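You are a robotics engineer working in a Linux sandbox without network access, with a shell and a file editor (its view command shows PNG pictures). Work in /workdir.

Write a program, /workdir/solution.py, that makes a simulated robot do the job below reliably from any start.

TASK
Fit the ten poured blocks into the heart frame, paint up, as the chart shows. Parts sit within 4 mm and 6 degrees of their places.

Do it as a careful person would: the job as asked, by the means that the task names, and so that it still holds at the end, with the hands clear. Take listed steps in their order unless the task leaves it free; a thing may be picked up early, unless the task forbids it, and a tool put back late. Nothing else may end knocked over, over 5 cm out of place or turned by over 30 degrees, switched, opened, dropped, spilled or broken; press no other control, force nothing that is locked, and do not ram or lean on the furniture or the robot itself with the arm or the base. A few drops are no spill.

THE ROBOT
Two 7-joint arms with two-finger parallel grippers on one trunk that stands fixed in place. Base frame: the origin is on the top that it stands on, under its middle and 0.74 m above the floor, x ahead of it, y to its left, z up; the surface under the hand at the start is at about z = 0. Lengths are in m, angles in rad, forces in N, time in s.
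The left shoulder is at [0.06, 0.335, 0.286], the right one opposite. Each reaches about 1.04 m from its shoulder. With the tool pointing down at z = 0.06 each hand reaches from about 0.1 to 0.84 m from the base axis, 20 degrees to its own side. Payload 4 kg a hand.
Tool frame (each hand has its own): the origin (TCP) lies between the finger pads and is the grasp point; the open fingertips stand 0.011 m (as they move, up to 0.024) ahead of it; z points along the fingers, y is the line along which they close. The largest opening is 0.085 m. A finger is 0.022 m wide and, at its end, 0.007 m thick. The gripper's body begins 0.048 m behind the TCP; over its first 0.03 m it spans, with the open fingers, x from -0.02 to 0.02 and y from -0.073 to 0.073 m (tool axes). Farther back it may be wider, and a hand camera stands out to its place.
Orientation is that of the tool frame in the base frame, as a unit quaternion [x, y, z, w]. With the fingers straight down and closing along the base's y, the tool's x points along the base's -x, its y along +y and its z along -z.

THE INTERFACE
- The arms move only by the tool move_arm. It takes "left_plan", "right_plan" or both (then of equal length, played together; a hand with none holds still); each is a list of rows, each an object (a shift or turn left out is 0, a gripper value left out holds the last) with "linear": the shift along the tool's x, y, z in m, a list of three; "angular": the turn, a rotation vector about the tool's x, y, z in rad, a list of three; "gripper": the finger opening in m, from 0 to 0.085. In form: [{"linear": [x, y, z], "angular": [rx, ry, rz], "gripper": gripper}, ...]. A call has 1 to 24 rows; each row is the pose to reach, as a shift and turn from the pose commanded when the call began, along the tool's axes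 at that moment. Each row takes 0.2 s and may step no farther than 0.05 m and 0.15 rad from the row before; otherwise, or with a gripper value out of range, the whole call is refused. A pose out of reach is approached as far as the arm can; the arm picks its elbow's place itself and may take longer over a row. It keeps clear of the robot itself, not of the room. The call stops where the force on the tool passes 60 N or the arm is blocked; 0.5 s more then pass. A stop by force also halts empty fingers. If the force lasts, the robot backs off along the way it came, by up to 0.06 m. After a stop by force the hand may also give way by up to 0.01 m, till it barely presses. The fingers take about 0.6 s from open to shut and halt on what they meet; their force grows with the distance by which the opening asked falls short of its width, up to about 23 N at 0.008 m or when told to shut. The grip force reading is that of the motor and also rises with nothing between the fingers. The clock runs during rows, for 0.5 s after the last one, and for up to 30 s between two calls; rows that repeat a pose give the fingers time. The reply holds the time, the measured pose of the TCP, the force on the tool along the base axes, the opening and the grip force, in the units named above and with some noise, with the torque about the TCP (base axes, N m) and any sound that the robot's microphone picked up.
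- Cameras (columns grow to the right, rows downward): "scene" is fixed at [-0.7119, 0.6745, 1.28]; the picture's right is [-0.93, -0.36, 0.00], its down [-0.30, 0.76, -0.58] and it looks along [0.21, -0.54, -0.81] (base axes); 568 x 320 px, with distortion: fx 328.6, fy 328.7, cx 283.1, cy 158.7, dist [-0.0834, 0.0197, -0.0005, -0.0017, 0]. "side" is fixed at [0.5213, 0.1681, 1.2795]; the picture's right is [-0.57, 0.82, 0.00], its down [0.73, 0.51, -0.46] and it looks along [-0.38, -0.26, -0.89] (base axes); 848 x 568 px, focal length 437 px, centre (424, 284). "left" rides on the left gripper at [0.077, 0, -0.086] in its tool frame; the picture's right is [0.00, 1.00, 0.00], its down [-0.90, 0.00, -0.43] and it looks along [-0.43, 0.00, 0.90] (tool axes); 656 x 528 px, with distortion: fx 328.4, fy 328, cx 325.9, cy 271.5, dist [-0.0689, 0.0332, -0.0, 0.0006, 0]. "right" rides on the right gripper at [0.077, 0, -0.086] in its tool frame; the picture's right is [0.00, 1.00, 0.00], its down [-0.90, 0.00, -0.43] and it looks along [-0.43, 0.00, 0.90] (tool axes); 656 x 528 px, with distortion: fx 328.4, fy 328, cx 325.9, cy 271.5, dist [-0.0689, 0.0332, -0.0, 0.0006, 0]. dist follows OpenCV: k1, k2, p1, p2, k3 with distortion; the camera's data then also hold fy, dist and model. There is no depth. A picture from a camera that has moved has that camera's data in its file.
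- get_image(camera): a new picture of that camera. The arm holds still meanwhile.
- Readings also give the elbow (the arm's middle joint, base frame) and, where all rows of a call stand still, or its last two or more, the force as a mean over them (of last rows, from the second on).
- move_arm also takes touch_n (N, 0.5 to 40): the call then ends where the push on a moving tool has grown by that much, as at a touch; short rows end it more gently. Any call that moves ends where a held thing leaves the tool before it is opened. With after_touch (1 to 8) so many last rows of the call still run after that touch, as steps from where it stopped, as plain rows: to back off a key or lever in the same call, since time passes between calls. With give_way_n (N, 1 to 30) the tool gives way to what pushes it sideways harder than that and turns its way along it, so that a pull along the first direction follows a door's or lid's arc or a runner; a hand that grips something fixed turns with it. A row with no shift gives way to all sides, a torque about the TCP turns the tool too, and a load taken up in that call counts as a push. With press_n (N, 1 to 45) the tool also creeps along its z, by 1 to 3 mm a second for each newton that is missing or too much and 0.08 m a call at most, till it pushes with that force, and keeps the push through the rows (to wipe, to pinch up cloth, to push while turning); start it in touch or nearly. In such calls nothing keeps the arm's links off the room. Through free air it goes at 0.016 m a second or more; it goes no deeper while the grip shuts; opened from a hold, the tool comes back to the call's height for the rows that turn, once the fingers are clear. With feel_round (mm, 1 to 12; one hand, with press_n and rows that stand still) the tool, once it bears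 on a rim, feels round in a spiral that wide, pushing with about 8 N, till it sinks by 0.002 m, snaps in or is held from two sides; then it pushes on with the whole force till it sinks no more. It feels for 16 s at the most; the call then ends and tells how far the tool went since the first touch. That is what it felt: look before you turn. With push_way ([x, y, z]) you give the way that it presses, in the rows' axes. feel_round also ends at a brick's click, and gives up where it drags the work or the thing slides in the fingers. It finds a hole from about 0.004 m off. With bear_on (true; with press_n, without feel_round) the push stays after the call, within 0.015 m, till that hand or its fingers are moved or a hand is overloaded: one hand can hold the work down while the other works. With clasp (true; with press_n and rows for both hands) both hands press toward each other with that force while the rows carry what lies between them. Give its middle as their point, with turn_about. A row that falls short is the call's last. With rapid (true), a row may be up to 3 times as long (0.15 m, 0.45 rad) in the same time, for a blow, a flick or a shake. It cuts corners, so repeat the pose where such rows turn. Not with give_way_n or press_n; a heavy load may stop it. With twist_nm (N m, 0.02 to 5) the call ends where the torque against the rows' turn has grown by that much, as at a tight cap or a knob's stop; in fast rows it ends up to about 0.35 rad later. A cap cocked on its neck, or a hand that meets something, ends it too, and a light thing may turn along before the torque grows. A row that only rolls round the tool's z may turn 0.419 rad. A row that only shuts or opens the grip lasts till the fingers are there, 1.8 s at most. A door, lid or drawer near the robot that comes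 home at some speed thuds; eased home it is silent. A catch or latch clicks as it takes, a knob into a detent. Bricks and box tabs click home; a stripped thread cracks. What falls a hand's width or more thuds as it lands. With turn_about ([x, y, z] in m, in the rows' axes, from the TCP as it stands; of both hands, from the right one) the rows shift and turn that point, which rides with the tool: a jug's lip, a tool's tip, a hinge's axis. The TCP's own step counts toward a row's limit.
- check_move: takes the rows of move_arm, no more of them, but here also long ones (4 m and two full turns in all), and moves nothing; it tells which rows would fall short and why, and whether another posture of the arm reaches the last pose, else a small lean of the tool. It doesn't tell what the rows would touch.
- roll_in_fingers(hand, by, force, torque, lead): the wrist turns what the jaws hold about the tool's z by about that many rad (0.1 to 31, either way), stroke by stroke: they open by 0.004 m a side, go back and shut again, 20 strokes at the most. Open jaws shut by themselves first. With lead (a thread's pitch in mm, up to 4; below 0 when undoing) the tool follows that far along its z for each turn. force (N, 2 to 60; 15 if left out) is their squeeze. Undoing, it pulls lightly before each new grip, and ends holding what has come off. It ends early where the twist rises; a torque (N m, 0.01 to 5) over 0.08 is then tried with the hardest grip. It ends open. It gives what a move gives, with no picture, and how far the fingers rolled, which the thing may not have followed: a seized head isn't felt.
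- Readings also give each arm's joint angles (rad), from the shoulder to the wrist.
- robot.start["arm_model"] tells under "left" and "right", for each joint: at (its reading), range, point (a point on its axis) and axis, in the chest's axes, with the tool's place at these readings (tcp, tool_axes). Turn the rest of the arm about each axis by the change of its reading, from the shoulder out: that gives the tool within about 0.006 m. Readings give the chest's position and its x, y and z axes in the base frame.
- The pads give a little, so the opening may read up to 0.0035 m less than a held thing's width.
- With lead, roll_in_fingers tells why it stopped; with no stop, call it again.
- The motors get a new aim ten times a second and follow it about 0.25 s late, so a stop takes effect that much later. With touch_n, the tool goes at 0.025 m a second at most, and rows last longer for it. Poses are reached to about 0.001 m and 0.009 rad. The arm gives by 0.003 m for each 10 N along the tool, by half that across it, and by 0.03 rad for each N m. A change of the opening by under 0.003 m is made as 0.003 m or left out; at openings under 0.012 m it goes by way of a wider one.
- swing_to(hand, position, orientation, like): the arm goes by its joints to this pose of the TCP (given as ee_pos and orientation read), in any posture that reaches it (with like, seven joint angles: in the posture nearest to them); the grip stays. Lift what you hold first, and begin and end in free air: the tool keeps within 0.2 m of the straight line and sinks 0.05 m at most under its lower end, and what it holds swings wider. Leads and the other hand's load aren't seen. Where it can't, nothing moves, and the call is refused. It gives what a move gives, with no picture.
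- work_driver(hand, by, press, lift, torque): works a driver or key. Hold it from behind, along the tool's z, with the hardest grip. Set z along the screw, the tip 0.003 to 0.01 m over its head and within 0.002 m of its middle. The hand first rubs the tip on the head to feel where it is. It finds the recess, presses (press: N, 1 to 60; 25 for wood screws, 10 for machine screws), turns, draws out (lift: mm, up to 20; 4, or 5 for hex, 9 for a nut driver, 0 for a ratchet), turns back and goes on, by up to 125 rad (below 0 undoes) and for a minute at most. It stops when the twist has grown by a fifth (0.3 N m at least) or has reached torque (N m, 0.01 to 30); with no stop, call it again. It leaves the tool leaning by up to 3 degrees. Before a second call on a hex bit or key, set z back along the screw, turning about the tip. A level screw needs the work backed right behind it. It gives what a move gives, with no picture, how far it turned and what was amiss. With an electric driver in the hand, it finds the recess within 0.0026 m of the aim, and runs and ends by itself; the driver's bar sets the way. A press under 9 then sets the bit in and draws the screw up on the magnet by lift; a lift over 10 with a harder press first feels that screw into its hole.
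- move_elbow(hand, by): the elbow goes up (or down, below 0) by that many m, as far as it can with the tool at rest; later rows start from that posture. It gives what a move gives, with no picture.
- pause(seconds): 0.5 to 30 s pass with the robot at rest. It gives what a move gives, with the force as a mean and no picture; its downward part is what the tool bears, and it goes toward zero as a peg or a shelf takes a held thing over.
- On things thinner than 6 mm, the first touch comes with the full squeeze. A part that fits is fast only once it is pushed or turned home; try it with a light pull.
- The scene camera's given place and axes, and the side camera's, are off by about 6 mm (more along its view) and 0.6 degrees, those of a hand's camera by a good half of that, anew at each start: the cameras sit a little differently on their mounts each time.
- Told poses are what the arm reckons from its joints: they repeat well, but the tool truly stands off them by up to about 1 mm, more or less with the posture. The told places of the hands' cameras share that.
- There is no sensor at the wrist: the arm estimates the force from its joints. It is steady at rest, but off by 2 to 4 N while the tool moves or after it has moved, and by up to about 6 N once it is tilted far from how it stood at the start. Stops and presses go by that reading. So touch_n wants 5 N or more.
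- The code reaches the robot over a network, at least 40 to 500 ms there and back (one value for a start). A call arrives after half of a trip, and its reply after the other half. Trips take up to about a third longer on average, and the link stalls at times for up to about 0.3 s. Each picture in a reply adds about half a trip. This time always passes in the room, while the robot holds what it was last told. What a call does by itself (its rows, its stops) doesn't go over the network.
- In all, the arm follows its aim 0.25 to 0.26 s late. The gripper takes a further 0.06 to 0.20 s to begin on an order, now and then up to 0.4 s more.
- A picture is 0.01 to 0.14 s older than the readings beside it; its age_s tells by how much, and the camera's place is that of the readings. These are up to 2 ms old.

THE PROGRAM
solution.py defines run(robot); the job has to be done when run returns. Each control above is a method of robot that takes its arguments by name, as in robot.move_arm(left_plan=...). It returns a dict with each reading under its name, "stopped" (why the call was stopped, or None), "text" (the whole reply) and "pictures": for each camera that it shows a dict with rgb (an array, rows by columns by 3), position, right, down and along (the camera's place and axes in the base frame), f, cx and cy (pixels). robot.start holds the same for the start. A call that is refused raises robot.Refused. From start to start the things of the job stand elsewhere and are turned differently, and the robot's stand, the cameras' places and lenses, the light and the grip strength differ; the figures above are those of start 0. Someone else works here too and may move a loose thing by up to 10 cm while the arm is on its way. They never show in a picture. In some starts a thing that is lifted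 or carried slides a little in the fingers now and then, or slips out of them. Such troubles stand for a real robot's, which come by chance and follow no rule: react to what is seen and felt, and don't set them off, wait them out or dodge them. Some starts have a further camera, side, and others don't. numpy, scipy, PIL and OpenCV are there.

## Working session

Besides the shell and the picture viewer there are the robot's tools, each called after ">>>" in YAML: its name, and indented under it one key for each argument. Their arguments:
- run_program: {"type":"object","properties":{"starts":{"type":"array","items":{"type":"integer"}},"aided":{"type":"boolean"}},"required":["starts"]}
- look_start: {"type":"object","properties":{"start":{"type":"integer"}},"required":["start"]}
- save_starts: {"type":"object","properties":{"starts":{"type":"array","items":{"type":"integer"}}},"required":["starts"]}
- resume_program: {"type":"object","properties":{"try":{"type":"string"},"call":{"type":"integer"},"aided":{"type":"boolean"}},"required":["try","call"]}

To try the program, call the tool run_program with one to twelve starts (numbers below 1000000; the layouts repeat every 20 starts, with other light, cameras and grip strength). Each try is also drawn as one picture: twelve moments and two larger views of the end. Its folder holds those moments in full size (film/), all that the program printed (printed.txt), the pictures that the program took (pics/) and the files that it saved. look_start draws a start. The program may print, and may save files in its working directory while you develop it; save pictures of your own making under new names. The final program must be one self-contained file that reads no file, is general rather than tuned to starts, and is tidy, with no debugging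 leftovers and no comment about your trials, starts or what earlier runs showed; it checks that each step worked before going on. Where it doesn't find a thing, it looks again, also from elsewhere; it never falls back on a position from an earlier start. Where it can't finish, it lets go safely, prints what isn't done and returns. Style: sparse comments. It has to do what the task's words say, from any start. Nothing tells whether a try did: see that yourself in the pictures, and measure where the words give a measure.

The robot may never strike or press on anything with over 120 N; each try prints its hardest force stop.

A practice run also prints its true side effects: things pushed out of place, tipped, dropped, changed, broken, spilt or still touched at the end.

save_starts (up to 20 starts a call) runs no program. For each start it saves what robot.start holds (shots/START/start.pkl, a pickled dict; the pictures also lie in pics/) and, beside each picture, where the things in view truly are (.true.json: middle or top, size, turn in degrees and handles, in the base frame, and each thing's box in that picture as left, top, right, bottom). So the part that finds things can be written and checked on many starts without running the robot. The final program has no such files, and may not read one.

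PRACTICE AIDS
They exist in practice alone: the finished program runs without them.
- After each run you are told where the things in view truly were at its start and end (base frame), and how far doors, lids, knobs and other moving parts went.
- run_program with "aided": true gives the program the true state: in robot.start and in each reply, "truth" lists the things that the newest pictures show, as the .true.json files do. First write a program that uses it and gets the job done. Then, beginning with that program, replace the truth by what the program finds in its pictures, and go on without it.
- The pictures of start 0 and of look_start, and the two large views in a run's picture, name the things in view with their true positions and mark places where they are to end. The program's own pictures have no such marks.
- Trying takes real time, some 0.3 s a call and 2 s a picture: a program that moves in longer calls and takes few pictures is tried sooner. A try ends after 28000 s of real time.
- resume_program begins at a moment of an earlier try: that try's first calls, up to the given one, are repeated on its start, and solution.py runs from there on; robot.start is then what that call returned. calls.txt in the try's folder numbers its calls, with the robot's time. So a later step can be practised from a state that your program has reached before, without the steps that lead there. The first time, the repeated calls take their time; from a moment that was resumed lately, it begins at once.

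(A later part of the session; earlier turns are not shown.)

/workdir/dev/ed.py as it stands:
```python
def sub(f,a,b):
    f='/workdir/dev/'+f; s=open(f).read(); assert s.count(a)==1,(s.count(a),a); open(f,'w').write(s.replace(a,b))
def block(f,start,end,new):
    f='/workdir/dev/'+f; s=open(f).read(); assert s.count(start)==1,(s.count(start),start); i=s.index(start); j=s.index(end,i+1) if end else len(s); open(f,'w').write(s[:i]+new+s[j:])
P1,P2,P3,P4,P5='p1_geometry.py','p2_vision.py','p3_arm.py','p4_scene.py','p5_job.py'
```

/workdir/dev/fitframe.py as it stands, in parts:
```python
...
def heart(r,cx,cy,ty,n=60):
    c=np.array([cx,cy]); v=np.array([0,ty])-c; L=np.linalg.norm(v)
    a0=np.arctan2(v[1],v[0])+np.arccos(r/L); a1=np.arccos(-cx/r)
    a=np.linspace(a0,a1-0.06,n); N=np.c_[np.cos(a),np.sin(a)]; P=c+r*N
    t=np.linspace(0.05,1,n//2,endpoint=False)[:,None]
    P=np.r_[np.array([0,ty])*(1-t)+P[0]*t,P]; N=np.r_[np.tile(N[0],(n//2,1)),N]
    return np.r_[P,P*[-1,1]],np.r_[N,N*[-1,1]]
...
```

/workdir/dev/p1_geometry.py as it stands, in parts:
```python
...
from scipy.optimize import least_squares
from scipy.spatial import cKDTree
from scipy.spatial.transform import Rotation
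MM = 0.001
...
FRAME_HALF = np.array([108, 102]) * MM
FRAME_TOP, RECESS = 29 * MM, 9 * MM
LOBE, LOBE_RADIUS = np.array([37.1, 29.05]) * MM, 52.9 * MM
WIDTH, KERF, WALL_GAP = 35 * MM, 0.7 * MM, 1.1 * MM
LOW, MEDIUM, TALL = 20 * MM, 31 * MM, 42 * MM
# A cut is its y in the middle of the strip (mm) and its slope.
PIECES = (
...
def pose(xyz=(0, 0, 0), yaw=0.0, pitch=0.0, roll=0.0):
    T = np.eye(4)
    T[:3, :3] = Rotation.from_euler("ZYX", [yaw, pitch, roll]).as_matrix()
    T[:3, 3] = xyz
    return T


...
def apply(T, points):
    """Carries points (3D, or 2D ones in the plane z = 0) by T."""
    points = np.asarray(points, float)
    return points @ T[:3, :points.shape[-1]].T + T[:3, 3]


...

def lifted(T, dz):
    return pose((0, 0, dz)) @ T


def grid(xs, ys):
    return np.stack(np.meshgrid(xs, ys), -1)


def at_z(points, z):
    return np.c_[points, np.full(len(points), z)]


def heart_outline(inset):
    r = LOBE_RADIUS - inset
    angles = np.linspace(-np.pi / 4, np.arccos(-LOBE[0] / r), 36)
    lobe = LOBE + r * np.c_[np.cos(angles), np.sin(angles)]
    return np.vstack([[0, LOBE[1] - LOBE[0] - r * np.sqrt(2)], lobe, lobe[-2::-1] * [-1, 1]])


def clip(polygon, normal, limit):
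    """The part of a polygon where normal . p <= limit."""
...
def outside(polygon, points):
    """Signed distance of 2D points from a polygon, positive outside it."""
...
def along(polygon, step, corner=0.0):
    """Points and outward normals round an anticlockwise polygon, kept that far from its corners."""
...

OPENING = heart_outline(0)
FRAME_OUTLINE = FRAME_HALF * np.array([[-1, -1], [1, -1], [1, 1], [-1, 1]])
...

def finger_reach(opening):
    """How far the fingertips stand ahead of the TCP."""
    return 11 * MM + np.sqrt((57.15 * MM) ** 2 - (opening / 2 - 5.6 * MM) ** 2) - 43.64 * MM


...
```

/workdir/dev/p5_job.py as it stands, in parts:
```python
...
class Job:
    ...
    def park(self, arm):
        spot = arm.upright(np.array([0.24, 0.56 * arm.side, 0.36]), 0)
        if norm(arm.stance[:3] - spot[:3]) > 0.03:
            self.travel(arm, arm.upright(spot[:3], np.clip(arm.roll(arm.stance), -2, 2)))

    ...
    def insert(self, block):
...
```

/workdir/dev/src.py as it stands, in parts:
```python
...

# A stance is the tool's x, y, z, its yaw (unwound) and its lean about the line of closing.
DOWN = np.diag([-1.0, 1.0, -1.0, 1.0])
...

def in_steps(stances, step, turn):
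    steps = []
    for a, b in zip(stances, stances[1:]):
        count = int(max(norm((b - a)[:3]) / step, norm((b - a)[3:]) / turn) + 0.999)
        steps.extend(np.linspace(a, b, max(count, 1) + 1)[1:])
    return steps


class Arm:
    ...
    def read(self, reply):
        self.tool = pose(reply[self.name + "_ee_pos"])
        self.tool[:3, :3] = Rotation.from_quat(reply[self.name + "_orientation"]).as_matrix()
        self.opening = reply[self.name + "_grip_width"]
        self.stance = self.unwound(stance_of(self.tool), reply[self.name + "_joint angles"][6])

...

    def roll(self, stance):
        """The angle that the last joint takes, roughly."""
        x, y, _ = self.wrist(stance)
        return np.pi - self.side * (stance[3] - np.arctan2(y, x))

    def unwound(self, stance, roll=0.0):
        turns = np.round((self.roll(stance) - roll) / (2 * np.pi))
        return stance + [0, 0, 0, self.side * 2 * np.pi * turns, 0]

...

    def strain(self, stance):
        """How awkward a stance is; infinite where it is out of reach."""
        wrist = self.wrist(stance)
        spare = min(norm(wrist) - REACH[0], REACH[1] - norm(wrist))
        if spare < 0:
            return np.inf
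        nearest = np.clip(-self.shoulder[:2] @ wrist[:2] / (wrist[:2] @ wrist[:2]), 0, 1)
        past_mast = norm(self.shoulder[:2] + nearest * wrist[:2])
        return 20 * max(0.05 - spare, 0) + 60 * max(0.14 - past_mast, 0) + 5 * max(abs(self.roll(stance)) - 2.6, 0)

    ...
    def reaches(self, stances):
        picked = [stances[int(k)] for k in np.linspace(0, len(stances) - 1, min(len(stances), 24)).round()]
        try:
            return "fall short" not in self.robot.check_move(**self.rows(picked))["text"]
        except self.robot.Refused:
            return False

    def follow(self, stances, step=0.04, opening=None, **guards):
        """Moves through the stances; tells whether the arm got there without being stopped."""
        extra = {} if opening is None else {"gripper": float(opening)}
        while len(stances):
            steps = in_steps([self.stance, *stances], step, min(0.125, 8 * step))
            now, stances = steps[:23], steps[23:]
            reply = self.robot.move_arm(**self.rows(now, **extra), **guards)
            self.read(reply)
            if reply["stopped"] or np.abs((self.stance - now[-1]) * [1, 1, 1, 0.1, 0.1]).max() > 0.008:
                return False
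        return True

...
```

View /workdir/v/a.png

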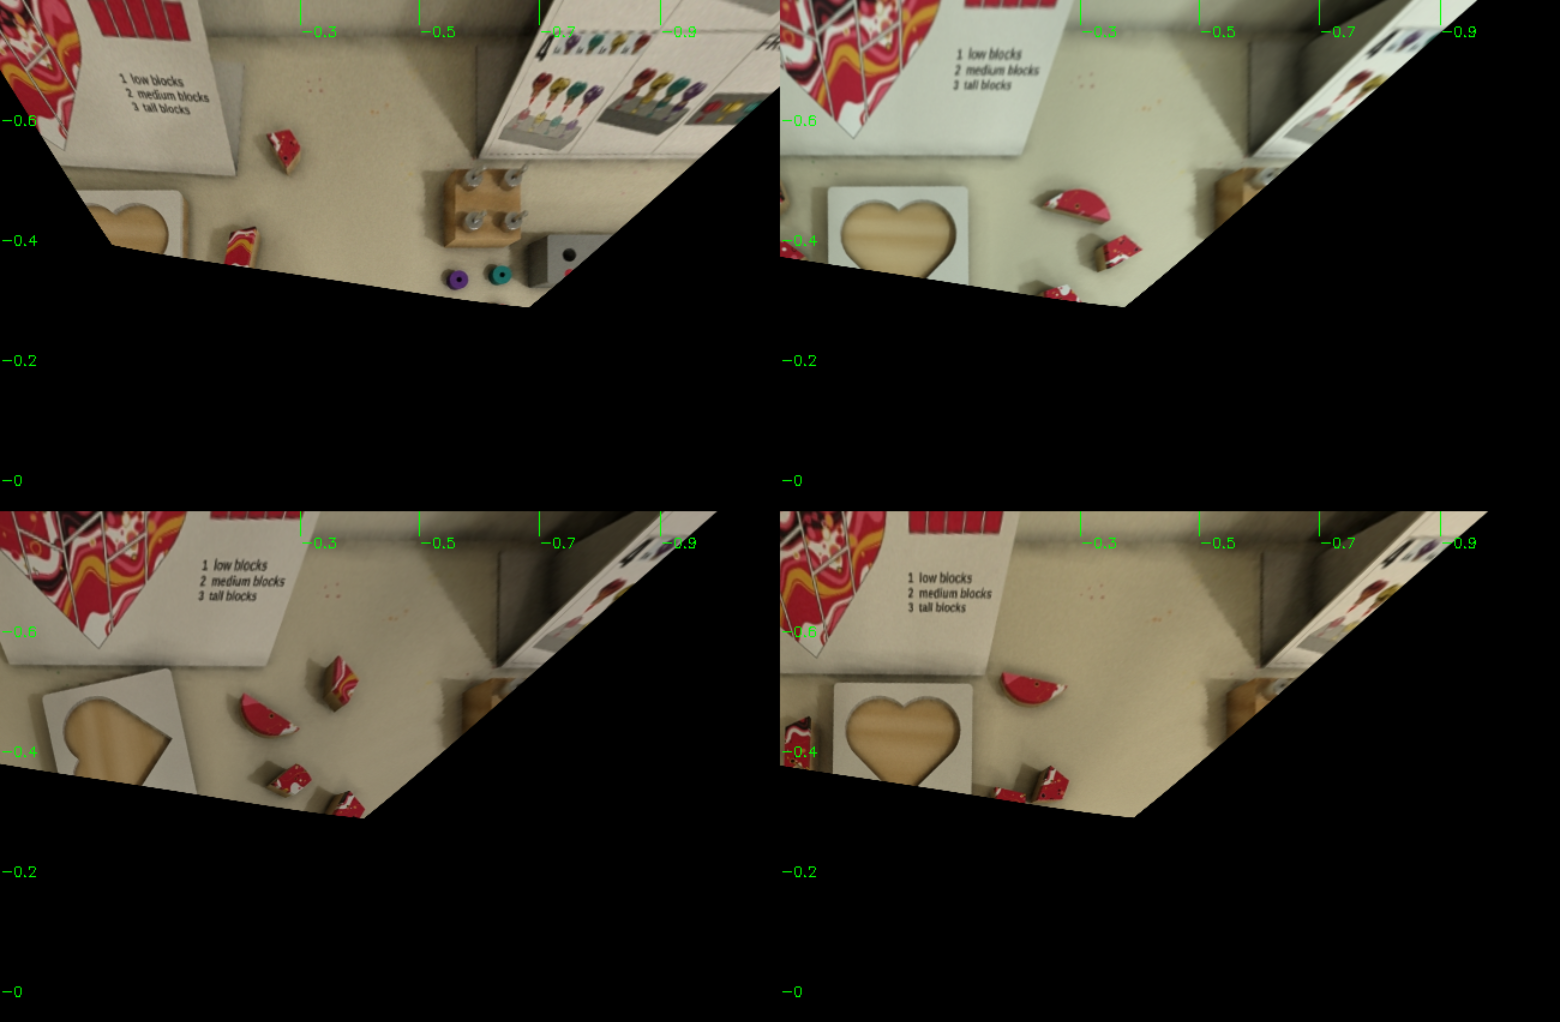

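```bash
cd /workdir && cp -r dev dev_v1 && cat > dev/e1.py <<'E'
import sys; sys.path.insert(0,'/workdir/dev')
from ed import *
sub(P1,'''WIDTH, KERF, WALL_GAP = 35 * MM, 0.7 * MM, 1.1 * MM
''','''WIDTH, KERF, WALL_GAP = 35 * MM, 0.7 * MM, 1.1 * MM
DRIP = 10 * MM  # how far the paint has run down the sides
''')
sub(P1,'''def lifted(T, dz):
    return pose((0, 0, dz)) @ T
''','''def lifted(T, dz):
    return pose((0, 0, dz)) @ T


def turned(vector, axis, angle):
    return Rotation.from_rotvec(axis * angle / (norm(axis) + 1e-12)).apply(vector)
''')
block(P1,'OPENING = heart_outline(0)','def finger_reach','''def within(polygon, step):
    points = grid(*[np.arange(a + step / 2, b, step) for a, b in zip(polygon.min(0), polygon.max(0))]).reshape(-1, 2)
    return points[outside(polygon, points) < 0]


def wall(polygon, height, step):
    """Points and outward normals on a wall that hangs down from a polygon."""
    rim, normals = along(polygon, step)
    count = round(height / step)
    return (np.vstack([at_z(rim, -height * (k + 0.5) / count) for k in range(count)]),
            np.tile(at_z(normals, 0), (count, 1)))


OPENING = heart_outline(0)
FRAME_OUTLINE = FRAME_HALF * np.array([[-1, -1], [1, -1], [1, 1], [-1, 1]])


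class Block:
    """A piece of the heart. Its origin is on its top, midway between its parallel sides."""
    CELLS = (1.2 * MM, 0.5 * MM)

    def __init__(self, name, strip, lower, upper, height):
        self.name, self.strip, self.height = name, strip, height
        x = strip * (WIDTH + KERF)
        outline = heart_outline(WALL_GAP)
        for side in (1, -1):
            if strip != 2 * side:
                outline = clip(outline, np.array([side, 0]), side * x + WIDTH / 2)
        for side, cut in ((-1, lower), (1, upper)):
            if cut:
                normal = side * np.array([-cut[1], 1]) / np.hypot(1, cut[1])
                outline = clip(outline, normal, normal @ [x, cut[0] * MM] - KERF / 2)
        ends = LOBE[1] - 11 * MM, LOBE[1] + 11 * MM
        if abs(strip) < 2:
            sides = [outline[np.abs(outline[:, 0] - x - s * WIDTH / 2) < 1e-6, 1] for s in (1, -1)]
            ends = max(s.min() for s in sides), min(s.max() for s in sides)
        self.home = pose((x, np.mean(ends), height - RECESS))
        self.outline = outline - self.home[:2, 3]
        self.rim = np.vstack([self.outline, along(self.outline, 3 * MM)[0]])
        low, high = self.outline.min(0), self.outline.max(0)
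        self.grids = [grid(np.arange(low[0], high[0], c), np.arange(low[1], high[1], c)) for c in self.CELLS]
        self.depths = [-outside(self.outline, g) for g in self.grids]
        cap = within(self.outline, 6 * MM)
        self.shell = np.vstack([at_z(cap, 0), at_z(cap, -height)] + [at_z(self.rim, -height * k / 5) for k in range(6)])

        # It can be pinched along its x and along its z: the width, and the area for the pads.
        flank = within(np.array([[-1, -1], [1, -1], [1, 0], [-1, 0]]) * [(ends[1] - ends[0]) / 2, height], self.CELLS[1])
        self.pinches = {0: (WIDTH, np.c_[np.zeros(len(flank)), flank]),
                        2: (height, at_z(self.grids[1][self.depths[1] > 0], -height / 2))}
        self.centre = self.pinches[2][1].mean(0)
        hull = ConvexHull(self.outline)
        self.normals = np.vstack([[0, 0, -1], [0, 0, 1], at_z(hull.equations[:, :2], 0)])
        self.radii = ((self.corners(np.eye(4)) - self.centre) @ self.normals.T).max(0)
        self.sides = 2 + np.flatnonzero(norm(np.diff(self.outline[hull.simplices], axis=1)[:, 0], axis=1) > 20 * MM)
        self.paint = self.pose = self.last_seen = None

    def corners(self, T, depth=None):
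        return apply(T, np.vstack([at_z(self.outline, 0), at_z(self.outline, -(depth or self.height))]))

    def gap(self, T, points):
        """The least signed distance between the block at T and these points."""
        local = apply(inv(T), points)
        local = local[norm(local, axis=1) < 0.1]
        over = np.c_[outside(self.outline, local[:, :2]), np.abs(local[:, 2] + self.height / 2) - self.height / 2]
        return (norm(np.maximum(over, 0), axis=1) + np.minimum(over.max(1), 0)).min(initial=np.inf)

    def face_toward(self, way):
        """The face that lies this way from the centre: the one it settles on, if that way is down."""
        return np.argmax(self.normals @ way / self.radii)

    def set_on(self, down):
        """Its pose on the table, over the origin, with this direction of its own pointing down."""
        T = np.eye(4)
        T[:3, :3] = Rotation.align_vectors([[0, 0, -1]], [down])[0].as_matrix()
        T[:3, 3] = -np.r_[apply(T, self.centre)[:2], self.corners(T)[:, 2].min()]
        return T

    def pinch_poses(self, up, axis, lean, shift, depth):
        """The tool's poses, in the block's axes, for a pinch from above that overlaps by about that depth."""
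        width, area = self.pinches[axis]
        across = np.eye(3)[axis]
        down = across * up[axis] - up
        down = turned(down / norm(down), across, lean)
        sideways = np.cross(across, down)
        middle = area.mean(0) + shift * sideways
        reached = np.sort(((area - middle) @ down)[np.abs((area - middle) @ sideways) < 11 * MM])
        for tip in reached[int(depth * 22 * MM / self.CELLS[1] ** 2):][:1]:
            for flip in (1, -1):
                T = pose(middle + down * (tip - finger_reach(width)))
                T[:3, :3] = np.c_[flip * sideways, flip * across, down]
                yield T


''')
sub(P1,'from scipy.spatial import cKDTree','from scipy.spatial import ConvexHull, cKDTree')

# arm
block(P3,'# A stance is','def in_steps','''# A stance is the tool's x, y, z, its yaw (unwound), its lean about the line of closing and its roll.
DOWN = np.diag([-1.0, 1.0, -1.0, 1.0])
WRIST, REACH = 0.31, (0.25, 0.72)


class Setback(Exception):
    """A step did not work; it may be tried again."""


def tool_at(stance):
    return pose(stance[:3], *stance[3:]) @ DOWN


def stance_of(tool):
    return np.r_[tool[:3, 3], Rotation.from_matrix((tool @ DOWN)[:3, :3]).as_euler("ZYX")]


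def shifted(stance, shift):
    return stance + np.r_[shift, 0, 0, 0]


def raised(stance, dz):
    return shifted(stance, (0, 0, dz))


def backed(stance, distance):
    """The stance drawn upward along the faces of the pads."""
    across = tool_at(stance)[:3, 1]
    way = [0, 0, 1] - across * across[2]
    return shifted(stance, way * distance / norm(way))


def apart(a, b):
    return max(np.abs(a - b)[:3].max(), 0.1 * np.abs(a - b)[3:].max())


def stance_for(T, held):
    """The stance that brings a thing, held at that pose in the tool, to the pose T."""
    stance = stance_of(T @ inv(held))
    if abs(stance[5]) < 0.03:
        stance[5] = 0
    return shifted(stance, T[:3, 3] - (tool_at(stance) @ held)[:3, 3])


''')
import re
for f in (P3,P5):
    s=open('/workdir/dev/'+f).read()
    s=s.replace('arm.roll(','arm.winding(').replace('self.roll(','self.winding(').replace('def roll(','def winding(')
    open('/workdir/dev/'+f,'w').write(s)
block(P3,'    def unwound','    def strain','''    def unwound(self, stance, winding=0.0):
        turns = np.round((self.winding(stance) - winding) / (2 * np.pi))
        return stance + [0, 0, 0, self.side * 2 * np.pi * turns, 0, 0]

    def onward(self, stance):
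        """The stance, wound as the arm now is."""
        return self.unwound(stance, self.winding(self.stance))

    def upright(self, point, winding):
        """A stance with the fingers straight down, as near to the point as the arm reaches."""
        way = point[:2] - self.shoulder[:2]
        rise = point[2] + WRIST - self.shoulder[2]
        radius = np.clip(norm(way), REACH[0] + 0.02, np.sqrt((REACH[1] - 0.03) ** 2 - rise ** 2))
        yaw = np.arctan2(way[1], way[0]) + self.side * (np.pi - winding)
        return np.r_[self.shoulder[:2] + way * radius / norm(way), point[2], yaw, 0, 0]

''')
sub(P3,'np.abs((self.stance - now[-1]) * [1, 1, 1, 0.1, 0.1]).max() > 0.008','apart(self.stance, now[-1]) > 0.008')
E
python3 dev/e1.py; python3 -c "import scipy; print(scipy.__version__)"; grep -n "roll" dev/p5_job.py | cut -c1-140
```

```text
1.16.1
81:    def look_at(self, point, height, roll=None, arm=None):
88:        roll = np.clip(arm.winding(arm.stance), -2.2, 2.2) if roll is None else roll
91:            stance = arm.upright(point + [0, 0, rise], np.clip(roll + turn, -2.5, 2.5))
157:        for height, roll in ((0.17, None), (0.14, -1.5), (0.2, 1.5)):
160:                    self.look_at(spot, height, roll)
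168:            for height, roll in ((0.22, start), (0.15, 0), (0.19, -start)):
169:                view = self.look_at(self.scene.frame[:3, 3], height, roll, arm)
269:            starts = [prior @ pose((0, 0, z), roll=roll) for z in (0, -3 * MM, -6 * MM) for roll in (0, -0.2, 0.2)]
430:        for roll in (None, 1.6, -1.6):
431:            self.look_at(scene.frame[:3, 3], 0.17, roll, arm)
```

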